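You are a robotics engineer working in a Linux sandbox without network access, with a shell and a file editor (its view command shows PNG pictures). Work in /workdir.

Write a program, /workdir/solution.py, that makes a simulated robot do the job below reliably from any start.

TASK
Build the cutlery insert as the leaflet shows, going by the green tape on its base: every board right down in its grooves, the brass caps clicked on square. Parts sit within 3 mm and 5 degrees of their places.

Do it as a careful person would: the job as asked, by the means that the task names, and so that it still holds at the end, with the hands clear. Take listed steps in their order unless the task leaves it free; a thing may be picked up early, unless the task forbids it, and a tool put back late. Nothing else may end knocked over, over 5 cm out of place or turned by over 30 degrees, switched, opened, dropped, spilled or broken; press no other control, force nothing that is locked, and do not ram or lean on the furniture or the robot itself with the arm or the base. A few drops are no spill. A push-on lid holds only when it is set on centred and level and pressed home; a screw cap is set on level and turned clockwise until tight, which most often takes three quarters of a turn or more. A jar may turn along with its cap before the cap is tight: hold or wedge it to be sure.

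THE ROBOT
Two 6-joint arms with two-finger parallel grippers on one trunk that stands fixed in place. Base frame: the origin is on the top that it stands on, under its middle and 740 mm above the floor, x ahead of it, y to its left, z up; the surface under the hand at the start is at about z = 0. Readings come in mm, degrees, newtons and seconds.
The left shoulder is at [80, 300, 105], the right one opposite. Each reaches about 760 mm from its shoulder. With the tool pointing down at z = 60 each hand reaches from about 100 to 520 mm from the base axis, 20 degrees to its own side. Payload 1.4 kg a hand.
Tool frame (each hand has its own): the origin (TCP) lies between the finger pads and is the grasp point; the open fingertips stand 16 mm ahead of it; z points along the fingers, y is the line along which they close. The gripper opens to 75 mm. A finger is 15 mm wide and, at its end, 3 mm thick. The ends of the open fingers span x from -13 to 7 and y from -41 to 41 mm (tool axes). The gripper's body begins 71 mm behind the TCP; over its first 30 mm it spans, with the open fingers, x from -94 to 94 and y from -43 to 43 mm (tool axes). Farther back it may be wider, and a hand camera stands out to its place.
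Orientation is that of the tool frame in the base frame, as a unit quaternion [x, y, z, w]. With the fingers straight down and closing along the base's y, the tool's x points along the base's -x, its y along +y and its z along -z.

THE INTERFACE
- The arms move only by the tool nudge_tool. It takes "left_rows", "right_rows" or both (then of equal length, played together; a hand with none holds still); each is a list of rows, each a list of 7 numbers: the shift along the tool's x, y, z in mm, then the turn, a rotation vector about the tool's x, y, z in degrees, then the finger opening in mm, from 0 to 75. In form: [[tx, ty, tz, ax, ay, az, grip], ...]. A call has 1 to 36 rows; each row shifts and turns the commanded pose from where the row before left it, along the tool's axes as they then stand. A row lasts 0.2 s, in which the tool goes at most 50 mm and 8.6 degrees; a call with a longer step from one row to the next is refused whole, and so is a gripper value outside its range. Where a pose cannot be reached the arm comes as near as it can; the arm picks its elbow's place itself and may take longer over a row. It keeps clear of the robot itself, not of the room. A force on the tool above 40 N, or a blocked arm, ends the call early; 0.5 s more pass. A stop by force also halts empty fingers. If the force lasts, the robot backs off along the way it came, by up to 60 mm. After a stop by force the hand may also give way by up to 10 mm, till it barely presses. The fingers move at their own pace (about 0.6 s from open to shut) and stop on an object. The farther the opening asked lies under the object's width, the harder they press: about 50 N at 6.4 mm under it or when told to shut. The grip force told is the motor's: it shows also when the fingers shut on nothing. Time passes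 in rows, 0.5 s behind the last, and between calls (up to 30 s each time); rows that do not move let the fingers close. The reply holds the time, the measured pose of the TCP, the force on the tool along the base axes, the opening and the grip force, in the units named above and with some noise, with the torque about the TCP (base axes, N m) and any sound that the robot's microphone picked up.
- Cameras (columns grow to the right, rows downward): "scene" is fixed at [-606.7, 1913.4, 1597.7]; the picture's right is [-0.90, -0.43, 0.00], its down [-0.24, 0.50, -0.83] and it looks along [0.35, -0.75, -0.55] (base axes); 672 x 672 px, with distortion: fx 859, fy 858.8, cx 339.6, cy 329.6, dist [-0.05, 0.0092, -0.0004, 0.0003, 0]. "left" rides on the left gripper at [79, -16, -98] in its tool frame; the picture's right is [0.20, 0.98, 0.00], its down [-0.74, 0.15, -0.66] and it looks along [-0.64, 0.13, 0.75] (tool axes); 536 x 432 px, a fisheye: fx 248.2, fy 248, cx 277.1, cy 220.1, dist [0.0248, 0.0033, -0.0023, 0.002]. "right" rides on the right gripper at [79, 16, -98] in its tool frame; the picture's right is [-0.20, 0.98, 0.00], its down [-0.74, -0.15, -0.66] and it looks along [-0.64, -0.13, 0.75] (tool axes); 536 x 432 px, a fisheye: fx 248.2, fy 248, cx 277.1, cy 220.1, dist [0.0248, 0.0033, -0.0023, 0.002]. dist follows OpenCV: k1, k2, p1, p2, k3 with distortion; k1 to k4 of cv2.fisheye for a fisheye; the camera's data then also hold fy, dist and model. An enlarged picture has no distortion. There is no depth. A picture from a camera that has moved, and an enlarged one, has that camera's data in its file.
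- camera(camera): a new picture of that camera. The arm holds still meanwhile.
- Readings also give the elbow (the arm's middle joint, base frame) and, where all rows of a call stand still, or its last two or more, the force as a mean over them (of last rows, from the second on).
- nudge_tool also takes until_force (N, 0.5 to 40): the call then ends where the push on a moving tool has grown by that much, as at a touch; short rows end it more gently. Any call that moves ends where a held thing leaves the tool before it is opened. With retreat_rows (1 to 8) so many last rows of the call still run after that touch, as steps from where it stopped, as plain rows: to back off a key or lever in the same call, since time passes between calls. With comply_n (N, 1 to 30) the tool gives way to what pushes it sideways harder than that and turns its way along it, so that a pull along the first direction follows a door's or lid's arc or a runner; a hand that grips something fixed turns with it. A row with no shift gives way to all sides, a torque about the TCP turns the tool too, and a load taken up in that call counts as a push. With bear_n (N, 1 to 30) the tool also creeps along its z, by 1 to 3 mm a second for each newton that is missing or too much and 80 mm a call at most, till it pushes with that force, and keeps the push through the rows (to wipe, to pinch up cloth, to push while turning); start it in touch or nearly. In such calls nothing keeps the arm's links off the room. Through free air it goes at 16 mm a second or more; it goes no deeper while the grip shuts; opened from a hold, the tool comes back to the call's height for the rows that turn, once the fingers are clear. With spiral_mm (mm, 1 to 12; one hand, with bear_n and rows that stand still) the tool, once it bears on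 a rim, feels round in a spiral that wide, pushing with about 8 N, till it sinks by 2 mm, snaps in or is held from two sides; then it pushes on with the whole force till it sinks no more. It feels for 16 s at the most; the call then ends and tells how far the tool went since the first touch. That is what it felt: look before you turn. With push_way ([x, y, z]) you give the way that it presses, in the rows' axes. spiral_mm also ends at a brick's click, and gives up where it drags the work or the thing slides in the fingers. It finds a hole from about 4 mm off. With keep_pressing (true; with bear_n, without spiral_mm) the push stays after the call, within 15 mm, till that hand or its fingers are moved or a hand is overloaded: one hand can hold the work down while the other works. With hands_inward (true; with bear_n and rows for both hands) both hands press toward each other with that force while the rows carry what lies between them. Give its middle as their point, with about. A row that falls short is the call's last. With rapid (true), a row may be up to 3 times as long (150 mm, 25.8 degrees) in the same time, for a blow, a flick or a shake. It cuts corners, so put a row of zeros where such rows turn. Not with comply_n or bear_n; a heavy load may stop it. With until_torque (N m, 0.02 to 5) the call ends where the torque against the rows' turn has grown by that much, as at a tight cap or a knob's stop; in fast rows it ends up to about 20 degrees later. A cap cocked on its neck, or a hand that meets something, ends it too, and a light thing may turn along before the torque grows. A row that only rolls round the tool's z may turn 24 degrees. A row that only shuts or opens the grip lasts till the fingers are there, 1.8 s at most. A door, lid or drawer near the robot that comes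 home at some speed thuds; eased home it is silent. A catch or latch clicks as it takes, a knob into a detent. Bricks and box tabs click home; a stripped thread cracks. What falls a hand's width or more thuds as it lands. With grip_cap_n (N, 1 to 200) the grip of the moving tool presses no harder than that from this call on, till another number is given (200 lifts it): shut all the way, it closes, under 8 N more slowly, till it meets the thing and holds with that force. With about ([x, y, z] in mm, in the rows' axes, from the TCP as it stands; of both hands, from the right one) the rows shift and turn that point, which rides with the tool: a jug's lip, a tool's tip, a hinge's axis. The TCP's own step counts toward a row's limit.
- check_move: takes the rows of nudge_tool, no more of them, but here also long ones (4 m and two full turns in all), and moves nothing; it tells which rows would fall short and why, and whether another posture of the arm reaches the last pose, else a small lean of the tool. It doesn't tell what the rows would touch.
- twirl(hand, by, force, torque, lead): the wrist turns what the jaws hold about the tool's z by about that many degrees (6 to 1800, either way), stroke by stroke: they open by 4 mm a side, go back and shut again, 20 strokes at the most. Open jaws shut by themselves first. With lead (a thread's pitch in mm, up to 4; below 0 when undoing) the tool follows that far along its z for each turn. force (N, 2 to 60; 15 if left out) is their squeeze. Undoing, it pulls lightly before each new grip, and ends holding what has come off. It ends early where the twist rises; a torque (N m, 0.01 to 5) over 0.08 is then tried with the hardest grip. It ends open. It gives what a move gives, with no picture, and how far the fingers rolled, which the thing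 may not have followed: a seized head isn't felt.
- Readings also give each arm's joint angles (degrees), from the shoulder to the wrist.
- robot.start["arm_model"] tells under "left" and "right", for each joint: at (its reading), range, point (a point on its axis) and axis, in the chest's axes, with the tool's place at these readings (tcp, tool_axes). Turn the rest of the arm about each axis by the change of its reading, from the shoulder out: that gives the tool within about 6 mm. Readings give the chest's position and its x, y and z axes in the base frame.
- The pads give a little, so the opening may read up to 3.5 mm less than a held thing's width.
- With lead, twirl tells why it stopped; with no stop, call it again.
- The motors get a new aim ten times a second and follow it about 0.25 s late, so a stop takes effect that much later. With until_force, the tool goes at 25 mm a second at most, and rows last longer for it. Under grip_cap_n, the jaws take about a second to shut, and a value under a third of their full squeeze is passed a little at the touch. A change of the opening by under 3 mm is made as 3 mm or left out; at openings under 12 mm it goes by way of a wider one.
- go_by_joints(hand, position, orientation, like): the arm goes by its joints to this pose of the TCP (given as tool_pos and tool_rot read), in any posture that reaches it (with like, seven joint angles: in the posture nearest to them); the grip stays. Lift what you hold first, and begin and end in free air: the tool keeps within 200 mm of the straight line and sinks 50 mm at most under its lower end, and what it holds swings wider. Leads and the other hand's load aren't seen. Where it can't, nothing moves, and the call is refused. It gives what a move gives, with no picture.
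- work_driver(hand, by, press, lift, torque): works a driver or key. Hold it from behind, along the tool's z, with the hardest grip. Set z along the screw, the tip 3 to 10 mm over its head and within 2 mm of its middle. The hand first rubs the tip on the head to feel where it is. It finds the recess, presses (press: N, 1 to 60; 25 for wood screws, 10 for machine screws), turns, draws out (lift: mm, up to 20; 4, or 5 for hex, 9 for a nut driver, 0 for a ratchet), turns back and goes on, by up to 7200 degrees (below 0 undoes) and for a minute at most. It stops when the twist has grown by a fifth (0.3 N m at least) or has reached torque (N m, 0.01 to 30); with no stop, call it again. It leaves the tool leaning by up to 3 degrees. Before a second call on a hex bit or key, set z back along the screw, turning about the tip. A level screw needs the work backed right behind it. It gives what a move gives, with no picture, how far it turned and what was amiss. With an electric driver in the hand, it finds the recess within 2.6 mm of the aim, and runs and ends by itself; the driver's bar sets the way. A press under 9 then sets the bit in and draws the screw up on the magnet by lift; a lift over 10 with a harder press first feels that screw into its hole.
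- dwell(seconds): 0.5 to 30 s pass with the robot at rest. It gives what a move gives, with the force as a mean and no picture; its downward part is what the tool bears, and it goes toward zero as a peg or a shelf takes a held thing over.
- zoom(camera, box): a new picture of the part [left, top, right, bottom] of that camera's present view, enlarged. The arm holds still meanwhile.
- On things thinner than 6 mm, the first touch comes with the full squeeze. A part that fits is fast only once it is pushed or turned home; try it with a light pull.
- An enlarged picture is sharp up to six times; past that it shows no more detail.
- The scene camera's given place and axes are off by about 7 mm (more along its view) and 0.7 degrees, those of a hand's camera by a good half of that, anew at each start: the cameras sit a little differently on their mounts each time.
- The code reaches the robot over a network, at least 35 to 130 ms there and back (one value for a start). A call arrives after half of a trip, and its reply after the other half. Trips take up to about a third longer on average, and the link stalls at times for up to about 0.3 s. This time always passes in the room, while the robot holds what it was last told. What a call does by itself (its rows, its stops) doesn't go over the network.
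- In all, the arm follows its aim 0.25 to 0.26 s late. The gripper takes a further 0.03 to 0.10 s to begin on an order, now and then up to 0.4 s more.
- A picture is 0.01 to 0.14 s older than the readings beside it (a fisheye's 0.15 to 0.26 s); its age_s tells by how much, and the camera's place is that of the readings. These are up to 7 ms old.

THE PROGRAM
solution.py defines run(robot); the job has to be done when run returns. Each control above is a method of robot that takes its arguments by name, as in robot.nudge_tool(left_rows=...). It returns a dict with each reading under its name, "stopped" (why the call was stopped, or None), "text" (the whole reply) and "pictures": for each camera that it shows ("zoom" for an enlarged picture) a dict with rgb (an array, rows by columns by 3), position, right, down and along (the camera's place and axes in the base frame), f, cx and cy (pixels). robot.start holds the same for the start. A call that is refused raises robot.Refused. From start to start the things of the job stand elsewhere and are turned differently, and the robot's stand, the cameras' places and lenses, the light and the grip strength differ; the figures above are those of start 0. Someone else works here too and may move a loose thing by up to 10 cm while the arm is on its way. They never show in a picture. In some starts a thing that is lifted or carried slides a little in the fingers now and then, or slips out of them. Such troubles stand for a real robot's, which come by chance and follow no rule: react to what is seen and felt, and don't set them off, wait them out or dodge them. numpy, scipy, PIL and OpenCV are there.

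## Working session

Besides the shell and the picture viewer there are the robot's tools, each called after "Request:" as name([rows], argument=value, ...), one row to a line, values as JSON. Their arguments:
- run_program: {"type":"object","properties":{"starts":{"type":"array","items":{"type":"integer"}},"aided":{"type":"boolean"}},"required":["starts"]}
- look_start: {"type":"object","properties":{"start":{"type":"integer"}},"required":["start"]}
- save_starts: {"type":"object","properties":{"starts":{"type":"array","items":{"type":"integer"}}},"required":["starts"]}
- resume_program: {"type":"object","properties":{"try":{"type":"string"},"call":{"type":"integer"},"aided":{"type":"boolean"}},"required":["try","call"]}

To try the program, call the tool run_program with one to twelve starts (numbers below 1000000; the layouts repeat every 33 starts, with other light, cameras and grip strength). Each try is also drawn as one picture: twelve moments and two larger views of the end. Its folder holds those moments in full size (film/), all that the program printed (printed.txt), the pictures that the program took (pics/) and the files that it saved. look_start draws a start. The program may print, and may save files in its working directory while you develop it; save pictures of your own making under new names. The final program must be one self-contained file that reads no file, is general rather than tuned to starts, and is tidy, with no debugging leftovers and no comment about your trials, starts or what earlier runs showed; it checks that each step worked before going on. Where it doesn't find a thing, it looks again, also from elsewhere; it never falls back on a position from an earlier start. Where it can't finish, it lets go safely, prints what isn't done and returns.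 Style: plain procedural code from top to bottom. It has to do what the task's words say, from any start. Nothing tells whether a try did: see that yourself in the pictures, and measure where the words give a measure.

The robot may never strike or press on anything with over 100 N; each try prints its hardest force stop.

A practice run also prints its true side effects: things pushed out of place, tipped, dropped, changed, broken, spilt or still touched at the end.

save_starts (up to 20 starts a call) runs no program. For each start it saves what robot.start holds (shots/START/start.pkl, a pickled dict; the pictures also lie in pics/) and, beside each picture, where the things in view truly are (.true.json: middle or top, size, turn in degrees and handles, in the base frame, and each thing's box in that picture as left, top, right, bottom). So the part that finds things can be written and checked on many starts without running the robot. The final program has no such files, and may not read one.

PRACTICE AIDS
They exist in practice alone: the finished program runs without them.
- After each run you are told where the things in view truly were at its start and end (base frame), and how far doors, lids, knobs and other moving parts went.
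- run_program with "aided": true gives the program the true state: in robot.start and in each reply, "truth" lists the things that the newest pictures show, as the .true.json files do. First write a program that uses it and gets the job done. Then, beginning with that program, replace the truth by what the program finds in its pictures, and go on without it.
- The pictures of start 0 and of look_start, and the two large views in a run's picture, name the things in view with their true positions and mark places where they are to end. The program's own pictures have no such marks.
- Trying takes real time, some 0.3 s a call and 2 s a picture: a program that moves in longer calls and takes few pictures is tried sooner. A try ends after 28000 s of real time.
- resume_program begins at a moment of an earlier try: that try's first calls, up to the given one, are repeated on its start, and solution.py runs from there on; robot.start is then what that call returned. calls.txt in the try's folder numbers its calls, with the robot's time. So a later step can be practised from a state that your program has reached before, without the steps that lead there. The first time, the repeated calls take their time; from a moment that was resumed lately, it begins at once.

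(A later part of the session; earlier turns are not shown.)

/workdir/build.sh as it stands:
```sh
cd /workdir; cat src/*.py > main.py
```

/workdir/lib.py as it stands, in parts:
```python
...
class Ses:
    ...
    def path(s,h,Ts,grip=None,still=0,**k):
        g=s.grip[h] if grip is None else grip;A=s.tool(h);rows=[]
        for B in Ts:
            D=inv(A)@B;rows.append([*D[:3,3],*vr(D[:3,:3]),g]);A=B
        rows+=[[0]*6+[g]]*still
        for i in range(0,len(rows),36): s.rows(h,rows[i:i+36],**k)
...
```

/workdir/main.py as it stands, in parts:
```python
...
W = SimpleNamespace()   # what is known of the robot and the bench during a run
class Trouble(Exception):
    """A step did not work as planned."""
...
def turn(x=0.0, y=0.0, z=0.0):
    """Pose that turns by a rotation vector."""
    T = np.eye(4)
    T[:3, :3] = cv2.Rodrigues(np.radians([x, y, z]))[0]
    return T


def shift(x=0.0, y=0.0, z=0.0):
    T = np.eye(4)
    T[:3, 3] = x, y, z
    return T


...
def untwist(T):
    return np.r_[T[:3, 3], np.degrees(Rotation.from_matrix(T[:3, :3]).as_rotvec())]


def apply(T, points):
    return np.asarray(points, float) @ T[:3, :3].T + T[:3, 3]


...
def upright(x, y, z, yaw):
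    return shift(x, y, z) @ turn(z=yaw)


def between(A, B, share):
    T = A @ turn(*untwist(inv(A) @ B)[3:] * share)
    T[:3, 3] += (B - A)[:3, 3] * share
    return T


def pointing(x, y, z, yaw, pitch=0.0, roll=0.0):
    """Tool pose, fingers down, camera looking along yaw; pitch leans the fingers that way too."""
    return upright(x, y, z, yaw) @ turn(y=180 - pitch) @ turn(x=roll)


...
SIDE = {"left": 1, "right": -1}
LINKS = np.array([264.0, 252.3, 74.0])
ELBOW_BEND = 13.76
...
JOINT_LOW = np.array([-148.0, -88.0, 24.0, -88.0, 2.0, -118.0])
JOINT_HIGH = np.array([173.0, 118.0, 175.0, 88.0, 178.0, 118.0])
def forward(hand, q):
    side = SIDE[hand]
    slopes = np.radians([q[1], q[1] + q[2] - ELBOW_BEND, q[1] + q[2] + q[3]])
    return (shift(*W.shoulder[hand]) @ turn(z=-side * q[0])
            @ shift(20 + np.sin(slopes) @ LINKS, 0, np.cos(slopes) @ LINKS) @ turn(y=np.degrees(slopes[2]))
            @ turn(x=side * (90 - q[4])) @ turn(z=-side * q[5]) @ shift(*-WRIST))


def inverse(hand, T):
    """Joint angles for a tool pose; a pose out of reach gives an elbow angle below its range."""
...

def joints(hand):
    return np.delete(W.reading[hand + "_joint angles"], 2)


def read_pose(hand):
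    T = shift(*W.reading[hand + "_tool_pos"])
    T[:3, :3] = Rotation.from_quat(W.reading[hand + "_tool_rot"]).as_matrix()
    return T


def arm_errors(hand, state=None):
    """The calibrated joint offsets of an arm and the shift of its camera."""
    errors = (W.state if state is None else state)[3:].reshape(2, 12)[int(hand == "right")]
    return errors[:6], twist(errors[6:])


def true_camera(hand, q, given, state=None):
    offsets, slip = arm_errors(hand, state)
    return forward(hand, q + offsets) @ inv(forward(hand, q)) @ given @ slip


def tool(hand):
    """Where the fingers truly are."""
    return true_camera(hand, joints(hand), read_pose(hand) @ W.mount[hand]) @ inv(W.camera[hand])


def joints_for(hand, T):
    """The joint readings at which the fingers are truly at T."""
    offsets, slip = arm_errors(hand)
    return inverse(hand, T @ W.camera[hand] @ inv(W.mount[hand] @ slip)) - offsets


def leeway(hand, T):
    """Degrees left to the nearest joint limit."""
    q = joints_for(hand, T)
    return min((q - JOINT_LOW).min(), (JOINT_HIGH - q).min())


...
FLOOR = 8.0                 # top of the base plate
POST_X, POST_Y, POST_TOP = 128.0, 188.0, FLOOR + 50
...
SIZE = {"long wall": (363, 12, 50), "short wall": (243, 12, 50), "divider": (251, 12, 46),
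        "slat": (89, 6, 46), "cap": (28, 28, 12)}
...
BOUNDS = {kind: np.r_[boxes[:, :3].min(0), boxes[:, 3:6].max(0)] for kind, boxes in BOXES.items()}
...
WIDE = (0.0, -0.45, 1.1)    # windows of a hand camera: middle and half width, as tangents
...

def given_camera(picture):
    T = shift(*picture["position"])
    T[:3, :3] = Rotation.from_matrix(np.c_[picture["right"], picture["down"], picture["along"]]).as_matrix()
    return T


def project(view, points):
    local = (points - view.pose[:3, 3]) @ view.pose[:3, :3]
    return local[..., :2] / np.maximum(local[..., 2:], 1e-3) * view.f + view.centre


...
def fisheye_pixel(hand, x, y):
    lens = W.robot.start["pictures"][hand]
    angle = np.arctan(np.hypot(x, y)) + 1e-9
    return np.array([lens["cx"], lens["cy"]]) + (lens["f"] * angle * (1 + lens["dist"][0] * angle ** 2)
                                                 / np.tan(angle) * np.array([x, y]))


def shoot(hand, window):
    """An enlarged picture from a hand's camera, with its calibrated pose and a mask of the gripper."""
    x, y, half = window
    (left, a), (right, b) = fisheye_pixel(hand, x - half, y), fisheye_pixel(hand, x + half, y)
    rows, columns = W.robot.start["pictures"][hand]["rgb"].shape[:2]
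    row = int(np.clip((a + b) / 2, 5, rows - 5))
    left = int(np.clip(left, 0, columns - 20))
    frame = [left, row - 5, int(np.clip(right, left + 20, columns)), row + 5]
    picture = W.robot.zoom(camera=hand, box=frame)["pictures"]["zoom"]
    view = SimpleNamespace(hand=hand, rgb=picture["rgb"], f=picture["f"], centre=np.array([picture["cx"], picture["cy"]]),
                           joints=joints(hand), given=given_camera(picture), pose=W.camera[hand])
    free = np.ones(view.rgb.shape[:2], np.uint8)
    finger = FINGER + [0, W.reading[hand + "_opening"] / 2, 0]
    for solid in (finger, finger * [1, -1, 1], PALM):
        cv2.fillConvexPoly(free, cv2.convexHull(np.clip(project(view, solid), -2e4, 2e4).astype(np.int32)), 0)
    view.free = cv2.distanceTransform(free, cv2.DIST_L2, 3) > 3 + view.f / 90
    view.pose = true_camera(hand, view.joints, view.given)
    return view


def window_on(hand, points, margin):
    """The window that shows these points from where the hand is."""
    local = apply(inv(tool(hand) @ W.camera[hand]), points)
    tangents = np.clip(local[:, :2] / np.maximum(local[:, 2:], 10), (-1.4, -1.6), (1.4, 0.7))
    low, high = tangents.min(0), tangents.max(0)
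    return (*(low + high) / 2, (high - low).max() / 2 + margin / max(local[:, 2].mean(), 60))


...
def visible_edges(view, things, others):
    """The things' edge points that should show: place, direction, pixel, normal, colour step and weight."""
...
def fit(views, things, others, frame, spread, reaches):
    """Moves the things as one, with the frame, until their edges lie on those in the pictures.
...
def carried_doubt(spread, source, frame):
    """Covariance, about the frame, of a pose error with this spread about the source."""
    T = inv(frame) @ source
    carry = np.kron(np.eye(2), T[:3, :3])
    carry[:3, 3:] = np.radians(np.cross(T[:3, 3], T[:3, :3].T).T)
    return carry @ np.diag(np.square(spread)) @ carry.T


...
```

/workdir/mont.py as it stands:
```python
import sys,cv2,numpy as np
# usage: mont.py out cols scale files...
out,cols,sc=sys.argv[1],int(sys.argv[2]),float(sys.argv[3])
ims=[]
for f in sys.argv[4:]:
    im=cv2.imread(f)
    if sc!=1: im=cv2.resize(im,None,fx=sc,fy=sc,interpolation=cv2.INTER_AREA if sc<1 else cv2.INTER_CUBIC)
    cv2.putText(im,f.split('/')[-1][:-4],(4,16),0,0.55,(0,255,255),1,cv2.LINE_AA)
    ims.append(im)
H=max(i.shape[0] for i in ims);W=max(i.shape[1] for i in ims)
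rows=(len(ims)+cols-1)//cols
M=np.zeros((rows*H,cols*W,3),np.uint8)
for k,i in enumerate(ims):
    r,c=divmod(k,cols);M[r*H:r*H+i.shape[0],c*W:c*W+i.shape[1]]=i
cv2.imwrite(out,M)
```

View /tmp/m2.png

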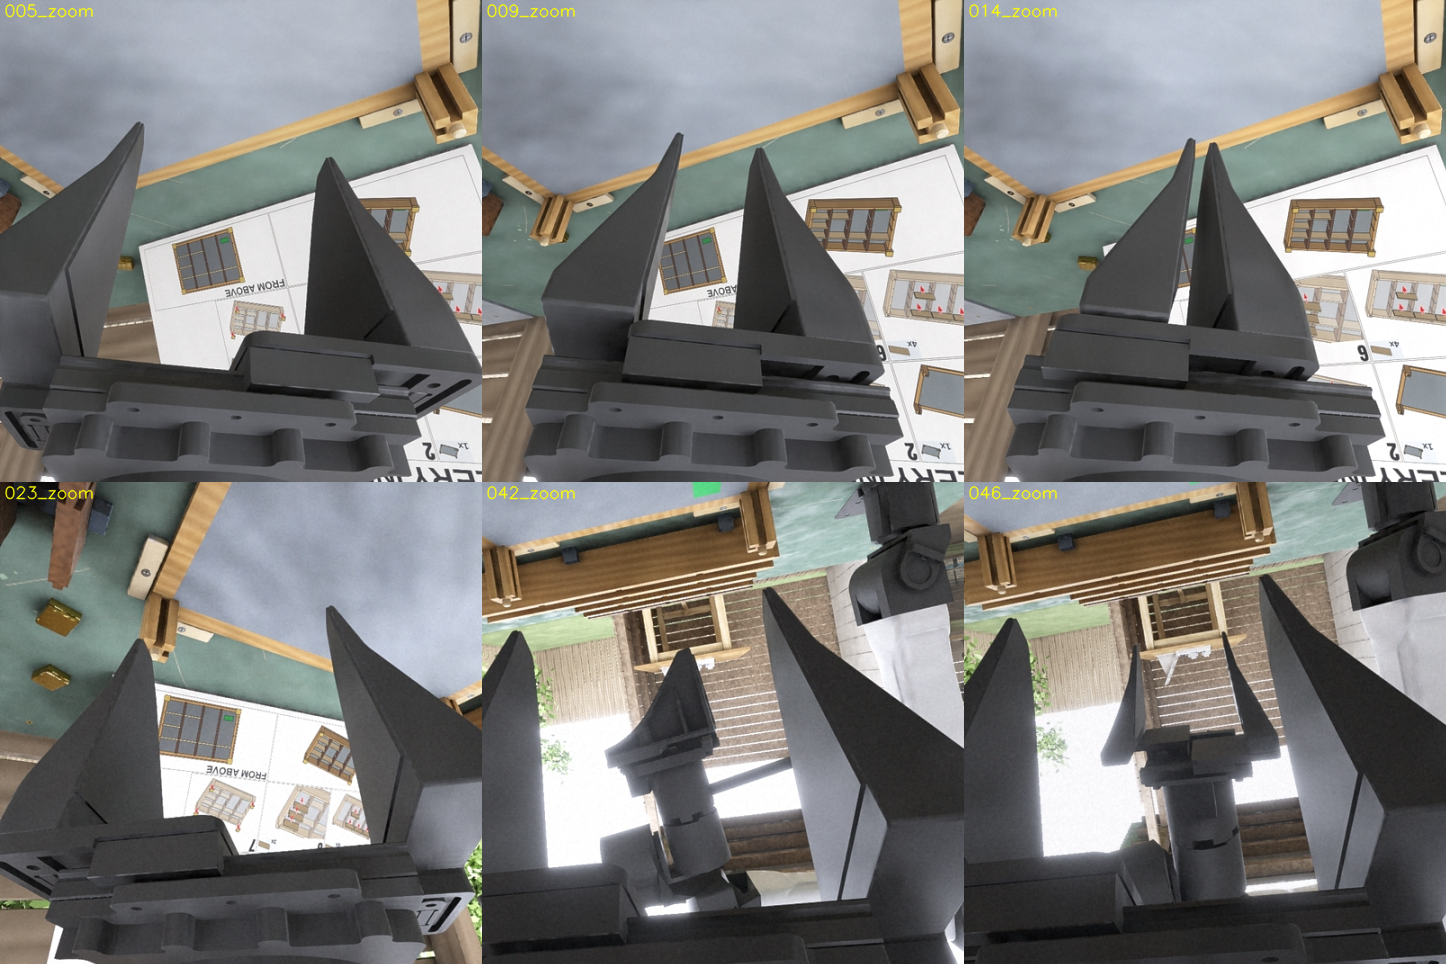

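```bash
cd /workdir && cat > src/35_space.py <<'E'


# ---------------------------------------------------------------- room to move

def gripper_balls(opening):
    """Balls (place and radius) that cover a gripper, in its tool frame."""
    balls = [(87, y, -107, 22) for y in (-17, 17)] + [(45, 0, -125, 12), (-44, 0, -125, 38), (-44, 0, -170, 42)]
    balls += [(x, y, -76, 20) for x in (-62, -36, -10) for y in (-44, -15, 15, 44)]
    for z, side in itertools.product((16, 8, 0, -10, -24, -40, -56), (1, -1)):
        up = 16 - z
        for x, y in itertools.product(np.linspace(-6 - 0.93 * up, 5, 2 + up // 14), (0, min(3 + 0.33 * up, 25))):
            balls.append((x, side * (opening / 2 + y), z, 0))
    return np.array(balls, float)


def part_balls(kind, T):
    """Points along the edges of a part."""
    low, high = BOUNDS[kind].reshape(2, 3)
    xs = np.linspace(low[0], high[0], int((high[0] - low[0]) / 14) + 2)
    points = apply(T, list(itertools.product(xs, (low[1], high[1]), (low[2], high[2]))))
    return np.c_[points, np.zeros(len(points))]


def arm_balls(hand, q):
    """Balls along the upper arm and the forearm."""
    slopes = np.radians([q[1], q[1] + q[2] - ELBOW_BEND, q[1] + q[2] + q[3]])
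    knots = np.cumsum([(20, 0, 0), *(LINKS[:, None] * np.c_[np.sin(slopes), np.zeros(3), np.cos(slopes)])], axis=0)
    points = np.vstack([np.linspace(knots[i], knots[i + 1], n) for i, n in enumerate((5, 5, 2))])
    return np.c_[apply(shift(*W.shoulder[hand]) @ turn(z=-SIDE[hand] * q[0]), points), np.full(len(points), 48)]


def solid(T, bounds):
    """An obstacle: the way into its own frame, and its half sizes."""
    low, high = np.reshape(bounds, (2, 3))
    return inv(T @ shift(*(low + high) / 2)), (high - low) / 2


def obstacles(hand, but=()):
    """Everything that this hand must not meet."""
    base = base_pose()
    other = other_hand(hand)
    solids = [solid(np.eye(4), (-900, -2000, -200, 1500, 2000, 0)), solid(np.eye(4), (-45, -45, 0, 45, 45, 900))]
    solids += [solid(shift(*W.shoulder[h]), (-55, -55, -110, 55, 55, 30)) for h in SIDE]
    solids += [solid(shift(*ball[:3]), np.repeat([-45, 45], 3)) for ball in arm_balls(other, joints(other))]
    solids.append(solid(tool(other), (-85, -65, -200, 110, 65, 16)))
    if W.base_known:
        solids.append(solid(base, (-140, -200, 0, 140, 200, FLOOR)))
        for x, y in itertools.product((POST_X, -POST_X), (POST_Y, -POST_Y)):
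            solids += [solid(base @ shift(x, y), (-12, -12, 0, 12, 12, POST_TOP)),
                       solid(base @ shift(x, y), (-4, -4, 0, 4, 4, POST_TOP + 8))]
    solids += [solid(pose_of(part), BOUNDS[part.kind]) for part in W.parts
               if part is not W.held[hand] and not any(part is spared for spared in but)]
    solids += W.fixtures
    return np.array([way for way, _ in solids]), np.array([half for _, half in solids])


def gap(balls, solids):
    """Least distance of the balls from the obstacles; below 0 where they meet."""
    ways, halves = solids
    beyond = np.abs(balls[:, :3] @ ways[:, :3, :3].transpose(0, 2, 1) + ways[:, None, :3, 3]) - halves[:, None]
    return (norm(np.maximum(beyond, 0), axis=2) + np.minimum(beyond.max(2), 0) - balls[:, 3]).min()


def placed(balls, T):
    return np.c_[apply(T, balls[:, :3]), balls[:, 3]]
E
python3 - <<'E'
import re
p='/workdir/src/10_head.py';s=open(p).read()
s=s.replace('''def joints(hand):''','''def other_hand(hand):
    return "left" if hand == "right" else "right"


def joints(hand):''')
s=s.replace('''def tool(hand):
    """Where the fingers truly are."""
    return true_camera(hand, joints(hand), read_pose(hand) @ W.mount[hand]) @ inv(W.camera[hand])
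''','''def tool(hand):
    """Where the fingers truly are."""
    return true_camera(hand, joints(hand), read_pose(hand) @ W.mount[hand]) @ inv(W.camera[hand])


def tool_at(hand, q):
    """Where the fingers truly are at these joint readings."""
    offsets, slip = arm_errors(hand)
    return forward(hand, q + offsets) @ W.mount[hand] @ slip @ inv(W.camera[hand])
''')
open(p,'w').write(s)
p='/workdir/src/20_parts.py';s=open(p).read()
s+='''

def base_pose(state=None):
    x, y, yaw = (W.state if state is None else state)[:3]
    return upright(x, y, 0, yaw)


def pose_of(part):
    """A part's pose is kept relative to the hand that holds it, or else to the base."""
    holders = [hand for hand in SIDE if W.held[hand] is part]
    return (tool(holders[0]) if holders else base_pose()) @ part.pose


def scenery(parts):
    return [(part.kind, pose_of(part)) for part in parts]
'''
open(p,'w').write(s)
E
cat > src/40_motion.py <<'E'


# ---------------------------------------------------------------- moving

DITHER = np.outer((1, -0.8, 0.6, -0.4, 0.25, -0.12, 0), (0.5, 0.5, -0.7, 1, 1, 1))


def drive(hand, aims, opening=None, still=0, **options):
    """Plays commanded poses, one a row, and then some rows at rest. Gives the reason of a stop, if any."""
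    W.opening[hand] = W.opening[hand] if opening is None else float(opening)
    rows = []
    for aim in aims:
        step = untwist(inv(W.aim[hand]) @ aim)
        count = int(max(norm(step[:3]) / 45, norm(step[3:]) / 8)) + 1
        poses = [between(W.aim[hand], aim, k / count) for k in range(count + 1)]
        rows += [untwist(inv(A) @ B).tolist() + [W.opening[hand]] for A, B in zip(poses, poses[1:])]
        W.aim[hand] = aim
    rows += [[0.0] * 6 + [W.opening[hand]]] * still
    for first in range(0, len(rows), 36):
        W.reading = W.robot.nudge_tool(**{hand + "_rows": rows[first:first + 36]}, **options)
        if W.reading["stopped"]:
            W.aim[hand] = forward(hand, inverse(hand, read_pose(hand)) + W.lag[hand])
            return W.reading["stopped"]
    return None


def command(hand, q):
    """The commanded pose at which the joints come to rest at q."""
    return forward(hand, np.clip(q + W.lag[hand], JOINT_LOW - [1, 1, 6, 1, 1, 1], JOINT_HIGH + 1))


def aim_for(hand, T):
    return command(hand, joints_for(hand, T))


def note_lag(hand):
    """In free air: remembers how far the joints rest from their command."""
    W.lag[hand] = inverse(hand, W.aim[hand]) - inverse(hand, read_pose(hand))


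def straight(hand, T, step):
    """Commanded poses along a straight line from the present command to T."""
    start = tool_at(hand, inverse(hand, W.aim[hand]) - W.lag[hand])
    way = untwist(inv(start) @ T)
    count = int(max(norm(way[:3]) / step, norm(way[3:]) / 4)) + 1
    return [aim_for(hand, between(start, T, k / count)) for k in range(1, count + 1)]


def dither(hand, T, size=1.0):
    """Commanded poses that sway ever less about T, so that the joints' friction leaves the hand right there."""
    q = joints_for(hand, T)
    return [command(hand, q + size * sway) for sway in DITHER]


def settle(hand, T, size=1.0, opening=None):
    drive(hand, straight(hand, T, 15) + dither(hand, T, size), opening, still=2)
    note_lag(hand)


def joint_line(knots):
    """Joint angles along the knots, in steps of one row, slower at both ends."""
    lengths = np.r_[0, np.cumsum([max(np.abs(b - a) / (3.5, 3.5, 4, 6, 6, 7)) + 1e-6 for a, b in zip(knots, knots[1:])])]
    shares = np.linspace(0, 1, int(1.25 * lengths[-1]) + 3)
    shares = shares - 0.08 * np.sin(2 * np.pi * shares)
    return np.array([np.interp(shares * lengths[-1], lengths, angles) for angles in np.transpose(knots)]).T


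def route(hand, T):
    """Joint angles of a free way to T: the direct one, or a raised one."""
    start, end = joints(hand), joints_for(hand, T)
    solids = obstacles(hand)
    balls = gripper_balls(W.opening[hand])
    if W.held[hand]:
        balls = np.vstack([balls, part_balls(W.held[hand].kind, W.held[hand].pose)])

    def room(q):
        return gap(np.vstack([placed(balls, tool_at(hand, q)), arm_balls(hand, q)[2:]]), solids)

    def raised(q, by):
        return np.clip(q - [0, by, 0, 0, 0, 0], JOINT_LOW, JOINT_HIGH)

    needed = min(22, room(start) - 3, room(end) - 3)
    ways = [[raised(start, by), raised(end, by)] for by in (0, 5, 10, 18)]
    for upper, elbow in ((0, 90), (-20, 110), (15, 65), (-30, 90)):
        folded = [np.array([q[0], upper, elbow, 70, 90, q[5]]) for q in (start, end)]
        ways += [[raised(start, 6), via, raised(end, 6)] for via in (np.mean(folded, 0), *folded)]
        ways.append([raised(start, 6), *folded, raised(end, 6)])
    best = None
    for way in ways:
        line = joint_line([start, *way, end])
        least = min(room(q) for q in line)
        if least >= needed:
            return line[1:]
        if best is None or least > best[0]:
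            best = least, line
    if best[0] < min(needed, 6):
        raise Trouble("no free way for the %s hand" % hand)
    return best[1][1:]


def travel(hand, T, opening=None, exact=False):
    """Goes through free air to T."""
    aims = [command(hand, q) for q in route(hand, T)] + (dither(hand, T) if exact else [])
    stop = drive(hand, aims, opening, still=2)
    if stop:
        raise Trouble("the %s hand was stopped on its way: %s" % (hand, stop))
    if exact:
        note_lag(hand)


def rest_pose(hand):
    return tool_at(hand, np.array([-65.0, -5, 85, 80, 90, 0]))


def anchor(hand, T):
    """Goes to a pose by the joints, which makes the commanded pose known."""
    aim = aim_for(hand, T)
    W.reading = W.robot.go_by_joints(hand=hand, position=aim[:3, 3].tolist(),
                                     orientation=Rotation.from_matrix(aim[:3, :3]).as_quat().tolist())
    W.aim[hand] = aim


def setup(robot):
    W.robot, W.reading = robot, robot.start
    W.state = np.zeros(27)
    W.doubt = np.diag(np.square([40, 40, 5] + 2 * [1, 1, 1, 2.5, 2.5, 2.5, 4, 4, 4, 0.5, 0.5, 0.5]))
    W.base_known, W.parts, W.fixtures = False, [], []
    W.shoulder, W.mount, W.camera, W.aim, W.lag, W.opening, W.held = {}, {}, {}, {}, {}, {}, {}
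    for hand in SIDE:
        model = robot.start["arm_model"][hand]
        W.shoulder[hand] = np.add(robot.start["chest position"], [*model["point"][0][:2], model["point"][1][2]])
        W.mount[hand] = inv(read_pose(hand)) @ given_camera(robot.start["pictures"][hand])
        W.camera[hand], W.aim[hand] = W.mount[hand], read_pose(hand)
        W.lag[hand], W.opening[hand], W.held[hand] = np.zeros(6), 75.0, None
E
cat > src/50_calibrate.py <<'E'


# ---------------------------------------------------------------- calibration

ARM_NOISE = (0.6, 0.6, 0.6, 0.2, 0.2, 0.2)      # what the calibration cannot explain of a camera's pose


def reaches_for(doubt):
    """Shrinking search ranges for a fit whose start is this far off."""
    return [reach for reach in (32, 22, 14, 9, 6, 4) if reach < 3 * doubt] + [2.5, 1.5, 1]


def see_base(views, guess=None):
    """Fits the base with what is built into it and refines the calibration.

    Gives the pose at which the base appears from this place of the hand, or None."""
    view = views[0]

    def seen_with(state):
        return inv(true_camera(view.hand, view.joints, view.given, state)) @ base_pose(state)

    expected = inv(seen_with(W.state))
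    slopes = np.array([10 * untwist(expected @ seen_with(W.state + step / 10)) for step in np.eye(len(W.state))]).T
    doubt = slopes @ W.doubt @ slopes.T + carried_doubt(ARM_NOISE, view.pose, base_pose())
    built = [("base", base_pose())] + scenery(part for part in W.parts if part.slot and part.kind != "cap")
    loose = scenery(part for part in W.parts if not part.slot or part.kind == "cap")
    start = base_pose() if guess is None else guess
    built = [(kind, start @ inv(base_pose()) @ T) for kind, T in built]
    found = fit(views, built, loose, start, doubt, reaches_for(np.sqrt(np.trace(doubt[:3, :3]))))
    LOG("base", view.hand, found, untwist(inv(base_pose()) @ found.pose), views=views, scene=[(k, found.pose @ inv(start) @ T) for k, T in built], others=loose)
    if found.share < 0.4 or found.count < 60:
        return None
    seen = inv(view.pose) @ found.pose
    gain = W.doubt @ slopes.T @ inv(doubt)
    W.state = W.state + gain @ untwist(inv(base_pose()) @ found.pose)
    W.doubt = W.doubt - gain @ (doubt - found.cov) @ gain.T + np.diag(W.doubt.diagonal()) * 2e-4
    for each in views:
        each.pose = true_camera(each.hand, each.joints, each.given)
    return view.pose @ seen


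def fingertip_ray(hand, tip):
    """Direction, in the camera's frame, of the very end of the dark finger that should be at tip."""
    local = apply(inv(W.camera[hand]), tip)
    view = shoot(hand, (*local[:2] / local[2], 0.2))
    view.pose = W.camera[hand]
    grey = cv2.GaussianBlur(view.rgb.astype(np.float32).mean(2), (0, 0), 1.5)
    behind = np.median(grey[:len(grey) // 4])
    finger = np.percentile(grey[-len(grey) // 4:], 8)
    labels, _ = ndimage.label(ndimage.binary_opening(grey < (behind + finger) / 2, iterations=3))
    sizes = np.bincount(labels[-len(grey) // 4:].ravel())[1:]
    if behind < 1.5 * finger or not len(sizes):
        return None
    pixels = np.argwhere(labels == sizes.argmax() + 1)[:, ::-1]
    outward = project(view, tip) - project(view, tip + [0, np.sign(tip[1]), -5])
    far = pixels @ outward / norm(outward)
    end = pixels[far > far.max() - 0.005 * view.f].mean(0) + 0.002 * view.f * outward / norm(outward)
    return np.r_[(end - view.centre) / view.f, 1]


def calibrate_fingers(hand):
    """Finds where the camera sits relative to the fingers, from their tips at two openings."""
    tips, directions = [], []
    for opening in (75, 16):
        drive(hand, [], opening, still=4)
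        for side in (1, -1):
            tip = np.array([4.5, side * (W.reading[hand + "_opening"] / 2 + 1.25), 16])
            direction = fingertip_ray(hand, tip)
            if direction is None:
                return False
            tips.append(tip)
            directions.append(W.mount[hand][:3, :3] @ direction / norm(direction))
    across = np.array([np.eye(3) - np.outer(d, d) for d in directions])
    place = np.linalg.solve(across.sum(0), np.einsum("nij,nj->i", across, tips))
    misfit = np.abs(np.einsum("nij,nj->ni", across, tips - place)).max()
    LOG("fingers", hand, place - W.mount[hand][:3, 3], misfit)
    if misfit > 1.2 or norm(place - W.mount[hand][:3, 3]) > 16:
        return False
    W.camera[hand] = shift(*place - W.mount[hand][:3, 3]) @ W.mount[hand]
    return True
E
cat > dev.py <<'E'
"""development helpers: logging and overlays"""
import numpy as np, cv2, pickle, os, time
import main as M
np.set_printoptions(precision=2,suppress=True,linewidth=220)
N=[0];T0=time.time();SAVE=[True]
def overlay(view,scene,others=()):
    im=np.ascontiguousarray(view.rgb[...,::-1]).copy()
    if scene:
        e=M.visible_edges(view,list(scene),list(others))
        for p in e.pixels: cv2.circle(im,(int(p[0]*8),int(p[1]*8)),5,(0,0,255),-1,cv2.LINE_AA,3)
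    return im
def fmt(a):
    if isinstance(a,M.SimpleNamespace) and hasattr(a,'share'): return 'share %.2f n %.0f sd %s'%(a.share,a.count,np.sqrt(np.abs(np.diag(a.cov))))
    if isinstance(a,float): return '%.2f'%a
    return str(a)
def LOG(*a,views=None,scene=None,others=()):
    tag=''
    if views and SAVE[0]:
        N[0]+=1;os.makedirs('ov',exist_ok=True);tag='[%03d]'%N[0]
        cv2.imwrite('ov/%03d.jpg'%N[0],np.hstack([overlay(v,scene,others) for v in views]),[cv2.IMWRITE_JPEG_QUALITY,88])
    with open('log.txt','a') as f: print('%.0f'%M.W.reading.get('t',0),tag,*[fmt(x) for x in a],file=f)
M.LOG=LOG
E
cat > solution.py <<'E'
import sys; sys.path.insert(0,'/workdir')
from main import *
import dev
from dev import LOG
def run(robot):
    setup(robot)
    for h in SIDE:
        drive(h,straight(h,shift(z=25)@tool(h),15))
        anchor(h,rest_pose(h));LOG(h,tool(h)[:3,3],joints(h))
    W.state[:3]=340,50,0;W.base_known=True
    for h in SIDE:
        s=SIDE[h]
        for i,T in enumerate([pointing(330,50+s*90,220,-s*45,20),pointing(320,50+s*20,140,-s*70,5),pointing(300,50+s*60,140,s*20,5),pointing(380,50,140,-s*120,5,-s*10),pointing(360,50-s*40,140,-s*40,25)]):
            LOG(leeway(h,T))
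            if leeway(h,T)<0: continue
            travel(h,T)
            see_base([shoot(h,WIDE)])
            LOG(W.state)
            if i==1: calibrate_fingers(h)
        travel(h,rest_pose(h),75)
    import pickle;pickle.dump({k:v for k,v in vars(W).items() if k not in('robot','reading')},open('W.pkl','wb'))
E
sh build.sh && python3 -c "import main"
```

```text
(no output)
```

Request:
run_program(starts=[2])

```text
start 2: the program ran to its end; ended at 83 s after 34 calls; force stops 0; side effects: none; picture: runs/009_start2/film.png
truly, at the start (base frame, mm): long oak wall middle [365.0, 312.0, 29.0], turned 0.0 degrees; short oak wall middle [320.0, 398.0, 29.0], turned 0.0 degrees; long oak wall middle [365.0, 355.0, 29.0], turned 0.0 degrees; short oak wall middle [320.0, 441.0, 29.0], turned 0.0 degrees; walnut divider middle [320.0, 484.0, 27.0], turned 0.0 degrees; walnut divider middle [320.0, -212.0, 27.0], turned 0.0 degrees; walnut divider middle [320.0, -255.0, 27.0], turned 0.0 degrees; beech slat middle [210.0, -345.0, 27.0], turned -90.0 degrees; beech slat middle [254.0, -345.0, 27.0], turned -90.0 degrees; beech slat middle [298.0, -345.0, 27.0], turned -90.0 degrees; beech slat middle [342.0, -345.0, 27.0], turned -90.0 degrees; beech slat middle [386.0, -345.0, 27.0], turned -90.0 degrees; beech slat middle [430.0, -345.0, 27.0], turned -90.0 degrees; beech slat middle [474.0, -345.0, 27.0], turned -90.0 degrees; brass corner cap middle [618.0, 404.0, 6.0], turned -142.0 degrees; brass corner cap middle [431.0, 535.0, 6.0], turned -57.0 degrees
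truly, at the end (base frame, mm): long oak wall middle [365.0, 312.0, 29.0], turned 0.0 degrees; short oak wall middle [320.0, 398.0, 29.0], turned 0.0 degrees; long oak wall middle [365.0, 355.0, 29.0], turned 0.0 degrees; short oak wall middle [320.0, 441.0, 29.0], turned 0.0 degrees; walnut divider middle [320.0, 484.0, 27.0], turned 0.0 degrees; walnut divider middle [320.0, -212.0, 27.0], turned 0.0 degrees; walnut divider middle [320.0, -255.0, 27.0], turned 0.0 degrees; beech slat middle [210.0, -345.0, 27.0], turned -90.0 degrees; beech slat middle [254.0, -345.0, 27.0], turned -90.0 degrees; beech slat middle [298.0, -345.0, 27.0], turned -90.0 degrees; beech slat middle [342.0, -345.0, 27.0], turned -90.0 degrees; beech slat middle [386.0, -345.0, 27.0], turned -90.0 degrees; beech slat middle [430.0, -345.0, 27.0], turned -90.0 degrees; beech slat middle [474.0, -345.0, 27.0], turned -90.0 degrees; brass corner cap middle [618.0, 404.0, 6.0], turned -142.0 degrees; brass corner cap middle [431.0, 535.0, 6.0], turned -57.0 degrees
```

```bash
cd /workdir/runs/009_start2 && cat log.txt | cut -c1-220 && python3 ../../mont.py /tmp/m.png 4 0.8 ov/*.jpg
```

```text
2  left [173.8 544.5 227. ] [-65.2  -4.7  85.2  79.8  89.8  -0.3]
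5  right [ 173.  -544.9  228.8] [-64.9  -4.8  84.8  80.   90.4  -0.2]
5  9.53
13 [001] base left share 0.92 n 461 sd [0.08 0.11 0.23 0.1  0.16 0.04] [  5.17 -15.51   2.35  -1.91  -1.56  -1.36]
13  [332.82  49.57  -0.81  -0.05  -0.11  -0.08   2.4    0.96   0.18  -0.09   1.64  -0.86   0.07   0.03   0.02  -0.    -0.    -0.    -0.    -0.    -0.    -0.    -0.    -0.    -0.    -0.    -0.  ]
13  11.67
16 [002] base left share 0.93 n 346 sd [0.13 0.15 0.19 0.09 0.15 0.05] [-0.5  -1.32 -0.01 -0.49  0.06 -0.04]
16  [333.64  51.9   -0.09  -0.03  -0.15  -0.1    2.48   1.43   0.85   1.2    1.43  -1.23   0.16  -0.03  -0.12   0.     0.     0.     0.     0.     0.     0.     0.     0.     0.     0.     0.  ]
20  fingers left [ 0.79 -0.54 -6.  ] 0.41
20  11.85
25 [003] base left share 0.90 n 352 sd [0.11 0.49 0.32 0.14 0.16 0.06] [-1.64  1.32  0.01 -0.13  0.55  0.4 ]
25  [334.36  52.95   0.23  -0.03  -0.    -0.15   2.42   1.87   1.     1.33   1.01  -2.19   0.04  -0.28  -0.35   0.     0.     0.     0.     0.     0.     0.     0.     0.     0.     0.     0.  ]
25  18.28
32 [004] base left share 0.96 n 249 sd [0.18 0.79 0.26 0.13 0.17 0.07] [ 1.19 -1.38  0.4  -0.2  -0.25 -0.03]
32  [334.48  52.65  -0.05  -0.06   0.11  -0.06   2.34   1.9    0.74   1.04   1.59  -2.71  -0.03  -0.39  -0.42   0.     0.     0.     0.     0.     0.     0.     0.     0.     0.     0.     0.  ]
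32  33.43
37 [005] base left share 0.96 n 217 sd [0.6  0.57 0.54 0.11 0.14 0.11] [ 0.87 -1.43  0.59 -0.31 -0.1   0.08]
37  [334.63  52.37  -0.15  -0.04   0.24   0.16   2.07   1.87   0.62   0.94   2.56  -3.96  -0.03  -0.37  -0.39  -0.    -0.    -0.    -0.    -0.    -0.    -0.    -0.    -0.    -0.    -0.    -0.  ]
47  6.94
56 [006] base right share 0.94 n 465 sd [0.09 0.13 0.22 0.1  0.16 0.05] [ 4.05 11.27  3.16  2.11  0.17  0.75]
56  [335.54  52.8    0.03  -0.18   0.32   0.06   2.08   1.89   0.67   0.96   2.56  -3.96  -0.02  -0.37  -0.39   0.63  -0.03  -0.02   1.32   1.82   0.62   2.21   0.8   -0.48   0.03  -0.06  -0.12]
56  -3.08
56  6.37
60 [007] base right share 0.88 n 349 sd [0.11 0.34 0.26 0.11 0.12 0.05] [-0.82  0.81 -0.11  0.35  0.38  0.16]
60  [334.76  51.89  -0.18   0.     0.33   0.06   2.07   1.88   0.64   0.95   2.59  -3.99  -0.02  -0.37  -0.39   0.79  -0.    -0.02   1.53   2.13   1.01   1.52   0.34  -1.18  -0.19   0.04   0.02]
60  3.79
68 [008] base right share 0.98 n 234 sd [0.21 0.81 0.3  0.18 0.21 0.09] [-0.85  1.1   0.78  0.27 -0.15  0.01]
68  [334.97  51.75  -0.06   0.01   0.37  -0.02   2.1    1.9    0.76   0.98   2.51  -3.95  -0.02  -0.35  -0.39   0.72   0.3   -0.26   1.59   2.15   0.82   1.02   0.55  -1.97  -0.18   0.14   0.12]
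68  21.72
72 [009] base right share 0.99 n 246 sd [0.3  0.36 0.31 0.1  0.13 0.11] [-0.54  2.28  1.28  0.41 -0.   -0.1 ]
72  [335.9   52.22   0.28  -0.13   0.44  -0.15   2.14   1.92   0.94   1.03   2.37  -3.89  -0.    -0.33  -0.38   0.6    0.7   -0.35   1.41   2.07   0.35   0.86   1.8   -3.32  -0.24   0.17   0.13]
```

View /tmp/m.png

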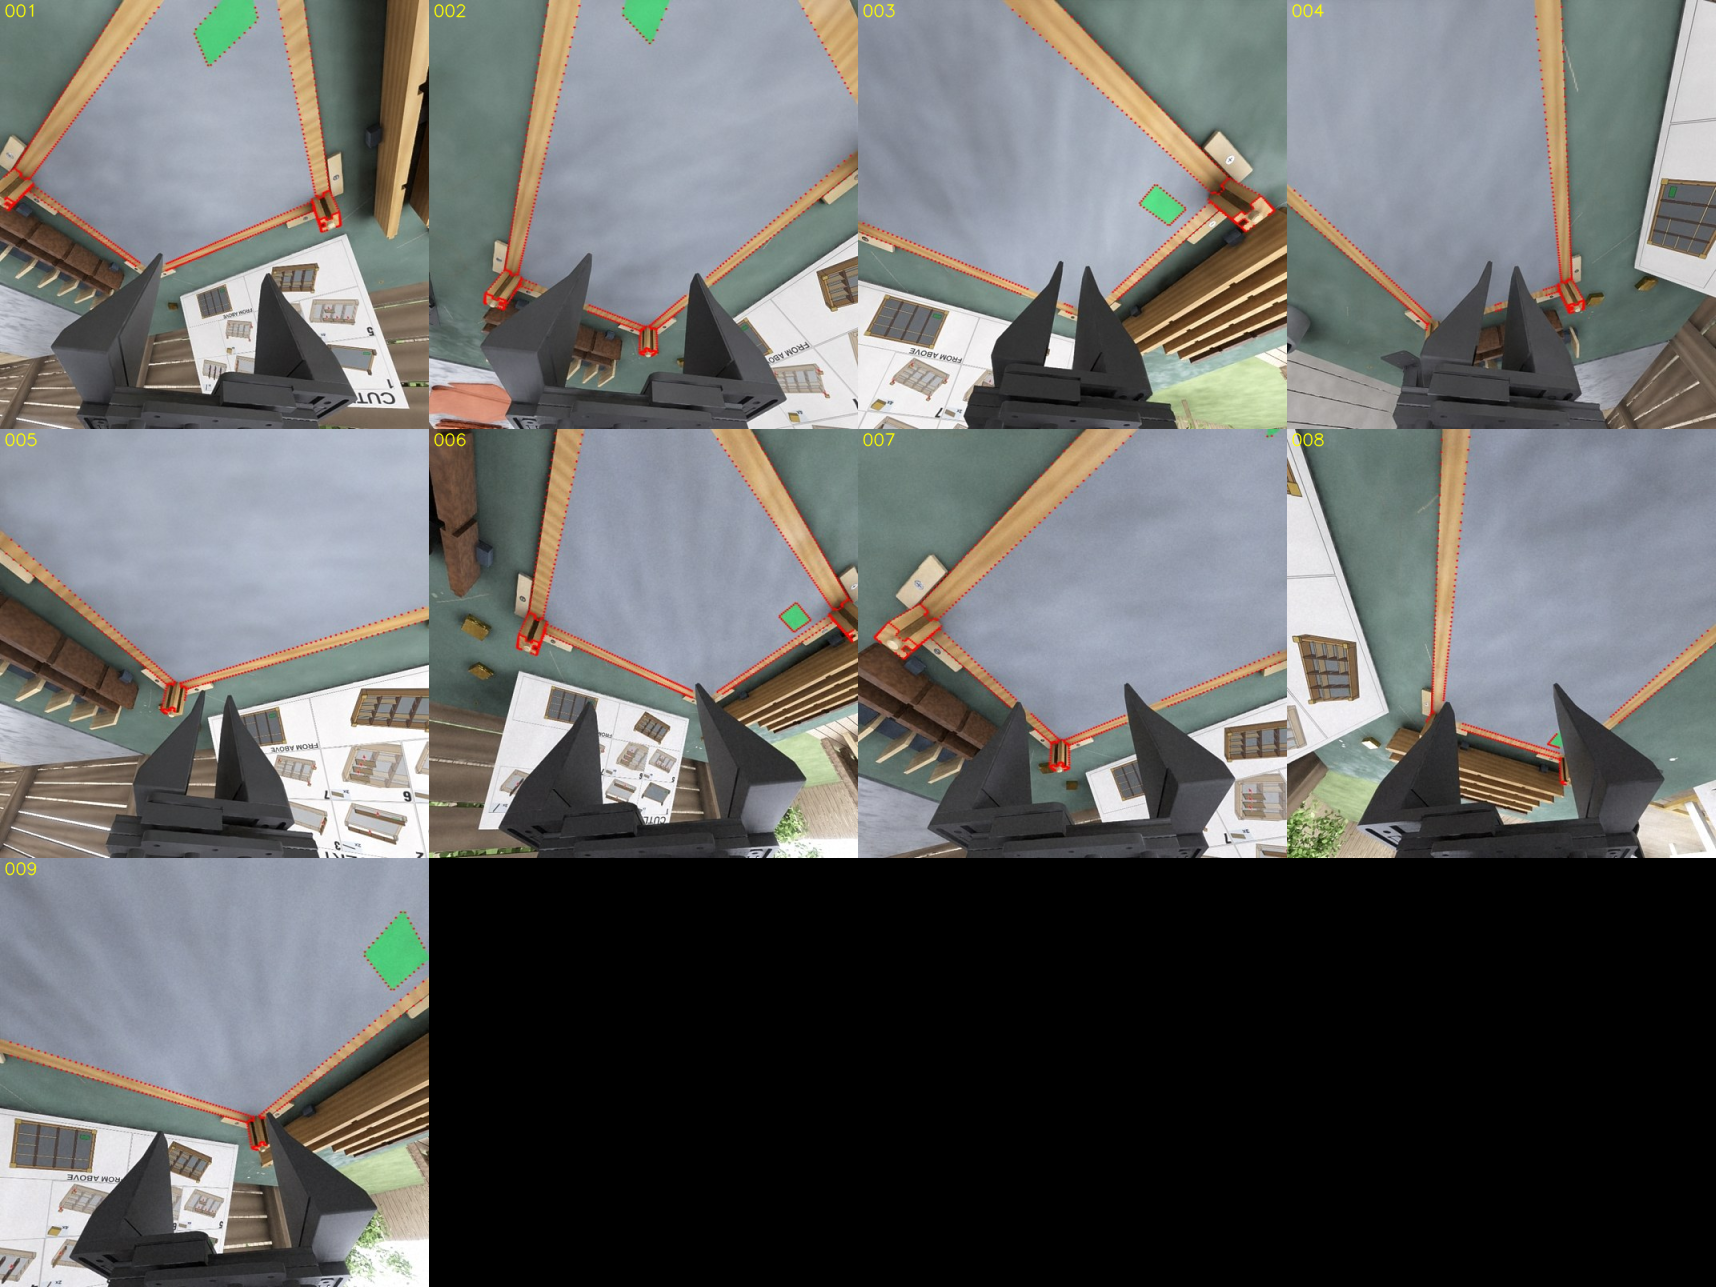

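```bash
cd /workdir
python3 - <<'E'
p='/workdir/src/30_vision.py';s=open(p).read()
a=s.index('    x, y, half = window');b=s.index('    picture = W.robot.zoom')
s=s[:a]+'''    x, y, half = window
    pixels = np.array([[fisheye_pixel(hand, x + i, y + j) for i in (-half, half)] for j in (-half, half)])
    limit = np.array(W.robot.start["pictures"][hand]["rgb"].shape[1::-1])
    low = np.clip([pixels[:, 0, 0].mean(), pixels[0, :, 1].mean()], 0, limit - 20)
    high = np.clip([pixels[:, 1, 0].mean(), pixels[1, :, 1].mean()], low + 20, limit)
    frame = np.r_[low, high].round().astype(int).tolist()
'''+s[b:]
a=s.index('WIDE = ');b=s.index('def given_camera')
s=s[:a]+'''WIDE = (0.0, -0.2, 1.0)     # windows of a hand camera: middle and half width, as tangents
NEAR = (0.0, -0.6, 0.55)
SIDES = ((-0.7, -0.45, 0.7), (0.7, -0.45, 0.7))


'''+s[b:]
s=s.replace("(-1.4, -1.6), (1.4, 0.7)","(-1.4, -1.2), (1.4, 0.7)")
open(p,'w').write(s)
E
cat > src/60_handle.py <<'E'


# ---------------------------------------------------------------- handling parts

def grip_pose(kind, yaw, pitch, along):
    """The tool in a part's frame when it holds the part."""
    depth = 9.0 if kind == "cap" else 22.0
    return upright(0, 0, -depth, yaw) @ shift(along) @ turn(y=180 - pitch) @ shift(z=-16)


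def open_width(kind):
    return SIZE[kind][1] + 20


def surroundings(part):
    return [("base", base_pose())] + scenery(other for other in W.parts if other is not part)


def see_part(part, views, spread):
    """Fits a part that stands on the bench or in the base."""
    T = pose_of(part)
    doubt = np.diag(np.square(spread, dtype=float)) + carried_doubt(np.multiply(ARM_NOISE, 2), views[0].pose, T)
    found = fit(views, [(part.kind, T)], surroundings(part), T, doubt, reaches_for(max(spread[:2])))
    LOG("part", part.kind, found, untwist(inv(T) @ found.pose), views=views, scene=[(part.kind, found.pose)], others=surroundings(part))
    return found


def see_held(hand, views, spread):
    part = W.held[hand]
    T = pose_of(part)
    found = fit(views, [(part.kind, T)], surroundings(part), T, spread, reaches_for(max(spread[:3])))
    LOG("held", part.kind, found, untwist(inv(T) @ found.pose), views=views, scene=[(part.kind, found.pose)], others=surroundings(part))
    part.pose = inv(tool(hand)) @ found.pose
    return found


def status(hand, text, T):
    LOG(text, untwist(inv(T) @ tool(hand)), "F", np.array(W.reading[hand + "_contact_force"]), W.reading[hand + "_opening"], W.reading[hand + "_gripper_force"], W.reading["stopped"], W.reading["text"].split("sound")[1][:80] if "sound" in W.reading["text"] else "")


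def pick(hand, part, grip):
    kind = part.kind
    travel(hand, shift(z=70) @ pose_of(part) @ grip, open_width(kind), exact=True)
    found = see_part(part, [shoot(hand, WIDE), shoot(hand, NEAR)], (6, 6, 1, 0.5, 0.5, 2))
    T = found.pose @ grip
    settle(hand, shift(z=32) @ T, 0.6)
    found = see_part(part, [shoot(hand, WIDE), shoot(hand, NEAR)], (3, 3, 1, 0.5, 0.5, 1))
    T = found.pose @ grip
    drive(hand, straight(hand, T, 8), still=2)
    status(hand, "down", T)
    drive(hand, [], 0, still=4)
    status(hand, "shut", T)
    part.pose, part.slot, W.held[hand] = inv(grip), None, part
    drive(hand, straight(hand, shift(z=70) @ T, 10), still=2)
    status(hand, "up", shift(z=70) @ T)
    see_held(hand, [shoot(hand, WIDE), shoot(hand, NEAR)], (3, 2, 3, 1.5, 2, 1.5))


def insert(hand, slot):
    part = W.held[hand]
    height = SIZE[part.kind][2]
    travel(hand, shift(z=height + 22) @ base_pose() @ slot @ inv(part.pose), exact=True)
    for above in (height + 10, height + 4):
        views = [shoot(hand, window) for window in (*SIDES, NEAR)]
        see_held(hand, views, (1, 0.5, 1, 0.3, 0.5, 0.3))
        base = see_base(views)
        T = base @ slot @ inv(part.pose)
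        LOG("off", untwist(inv(base @ slot) @ pose_of(part)))
        settle(hand, shift(z=above) @ T, 0.6)
        status(hand, "hover", shift(z=above) @ T)
    for above in (height - 4, height - 12, height - 25, 8, -2):
        drive(hand, straight(hand, shift(z=above) @ T, 4), still=2)
        status(hand, "in %d" % above, shift(z=above) @ T)
    views = [shoot(hand, window) for window in (*SIDES, NEAR)]
    see_held(hand, views, (1, 0.5, 1, 0.3, 0.5, 0.3))
    base = see_base(views)
    if base is not None:
        LOG("off", untwist(inv(base @ slot) @ pose_of(part)))
    drive(hand, [], open_width(part.kind), still=4)
    status(hand, "open", T)
    part.pose, part.slot, W.held[hand] = slot, True, None
    drive(hand, straight(hand, shift(z=70) @ T, 12), still=2)
    see_part(part, [shoot(hand, WIDE), shoot(hand, NEAR)], (1, 1, 2, 0.5, 0.5, 0.5))
E
cat > solution.py <<'E'
import sys; sys.path.insert(0,'/workdir')
from main import *
import dev
from dev import LOG
def run(robot):
    setup(robot)
    for h in SIDE:
        drive(h,straight(h,shift(z=25)@tool(h),15))
        anchor(h,rest_pose(h))
    W.state[:3]=340,50,0;W.base_known=True
    def add(kind,x,y,z,yaw):
        p=SimpleNamespace(kind=kind,pose=upright(x-340,y-50,z,yaw),slot=None);W.parts.append(p);return p
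    L=[add('long wall',365,y,54,0) for y in (312,355)];S=[add('short wall',320,398,54,0),add('short wall',320,441,54,180)]
    D=[add('divider',320,y,50,0) for y in (484,-212,-255)];SL=[add('slat',210+44*i,-345,50,90) for i in range(7)]
    for h in ['left']:
        s=SIDE[h]
        for i,T in enumerate([pointing(330,50+s*90,220,-s*45,20),pointing(320,50+s*20,135,-s*70,8),pointing(300,50+s*60,135,s*20,8),pointing(380,50,140,-s*120,5,-s*10),pointing(360,50-s*40,140,-s*40,25)]):
            travel(h,T)
            see_base([shoot(h,w) for w in SIDES])
            if i==1: calibrate_fingers(h)
    h='left'
    for part,slot,g in ((L[0],upright(-128,0,58,-90),(0,8,12)),(S[1],upright(0,188,58,180),(180,8,12))):
        grip=grip_pose(part.kind,*g)
        LOG([leeway(h,shift(z=z)@T@grip) for z in (0,70) for T in (pose_of(part),base_pose()@slot)])
        pick(h,part,grip)
        insert(h,slot)
    travel(h,rest_pose(h),75)
E
sh build.sh && python3 -c "import main"
```

```text
(no output)
```

Request:
run_program(starts=[2], aided=true)

```text
start 2: the program ran to its end; ended at 136 s after 93 calls; force stops 0; side effects: none; picture: runs/010_start2/film.png
truly, at the start (base frame, mm): long oak wall middle [365.0, 312.0, 29.0], turned 0.0 degrees; short oak wall middle [320.0, 398.0, 29.0], turned 0.0 degrees; long oak wall middle [365.0, 355.0, 29.0], turned 0.0 degrees; short oak wall middle [320.0, 441.0, 29.0], turned 0.0 degrees; walnut divider middle [320.0, 484.0, 27.0], turned 0.0 degrees; walnut divider middle [320.0, -212.0, 27.0], turned 0.0 degrees; walnut divider middle [320.0, -255.0, 27.0], turned 0.0 degrees; beech slat middle [210.0, -345.0, 27.0], turned -90.0 degrees; beech slat middle [254.0, -345.0, 27.0], turned -90.0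 degrees; beech slat middle [298.0, -345.0, 27.0], turned -90.0 degrees; beech slat middle [342.0, -345.0, 27.0], turned -90.0 degrees; beech slat middle [386.0, -345.0, 27.0], turned -90.0 degrees; beech slat middle [430.0, -345.0, 27.0], turned -90.0 degrees; beech slat middle [474.0, -345.0, 27.0], turned -90.0 degrees; brass corner cap middle [618.0, 404.0, 6.0], turned -142.0 degrees; brass corner cap middle [431.0, 535.0, 6.0], turned -57.0 degrees
truly, at the end (base frame, mm): long oak wall middle [178.0, 62.0, 12.0], turned -88.0 degrees; short oak wall middle [320.0, 398.0, 29.0], turned 0.0 degrees; long oak wall middle [365.0, 355.0, 29.0], turned 0.0 degrees; short oak wall middle [331.0, 239.0, 62.0], turned 0.0 degrees; walnut divider middle [320.0, 484.0, 27.0], turned 0.0 degrees; walnut divider middle [320.0, -212.0, 27.0], turned 0.0 degrees; walnut divider middle [320.0, -255.0, 27.0], turned 0.0 degrees; beech slat middle [210.0, -345.0, 27.0], turned -90.0 degrees; beech slat middle [254.0, -345.0, 27.0], turned -90.0 degrees; beech slat middle [298.0, -345.0, 27.0], turned -90.0 degrees; beech slat middle [342.0, -345.0, 27.0], turned -90.0 degrees; beech slat middle [386.0, -345.0, 27.0], turned -90.0 degrees; beech slat middle [430.0, -345.0, 27.0], turned -90.0 degrees; beech slat middle [474.0, -345.0, 27.0], turned -90.0 degrees; brass corner cap middle [618.0, 404.0, 6.0], turned -142.0 degrees; brass corner cap middle [431.0, 535.0, 6.0], turned -57.0 degrees
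```

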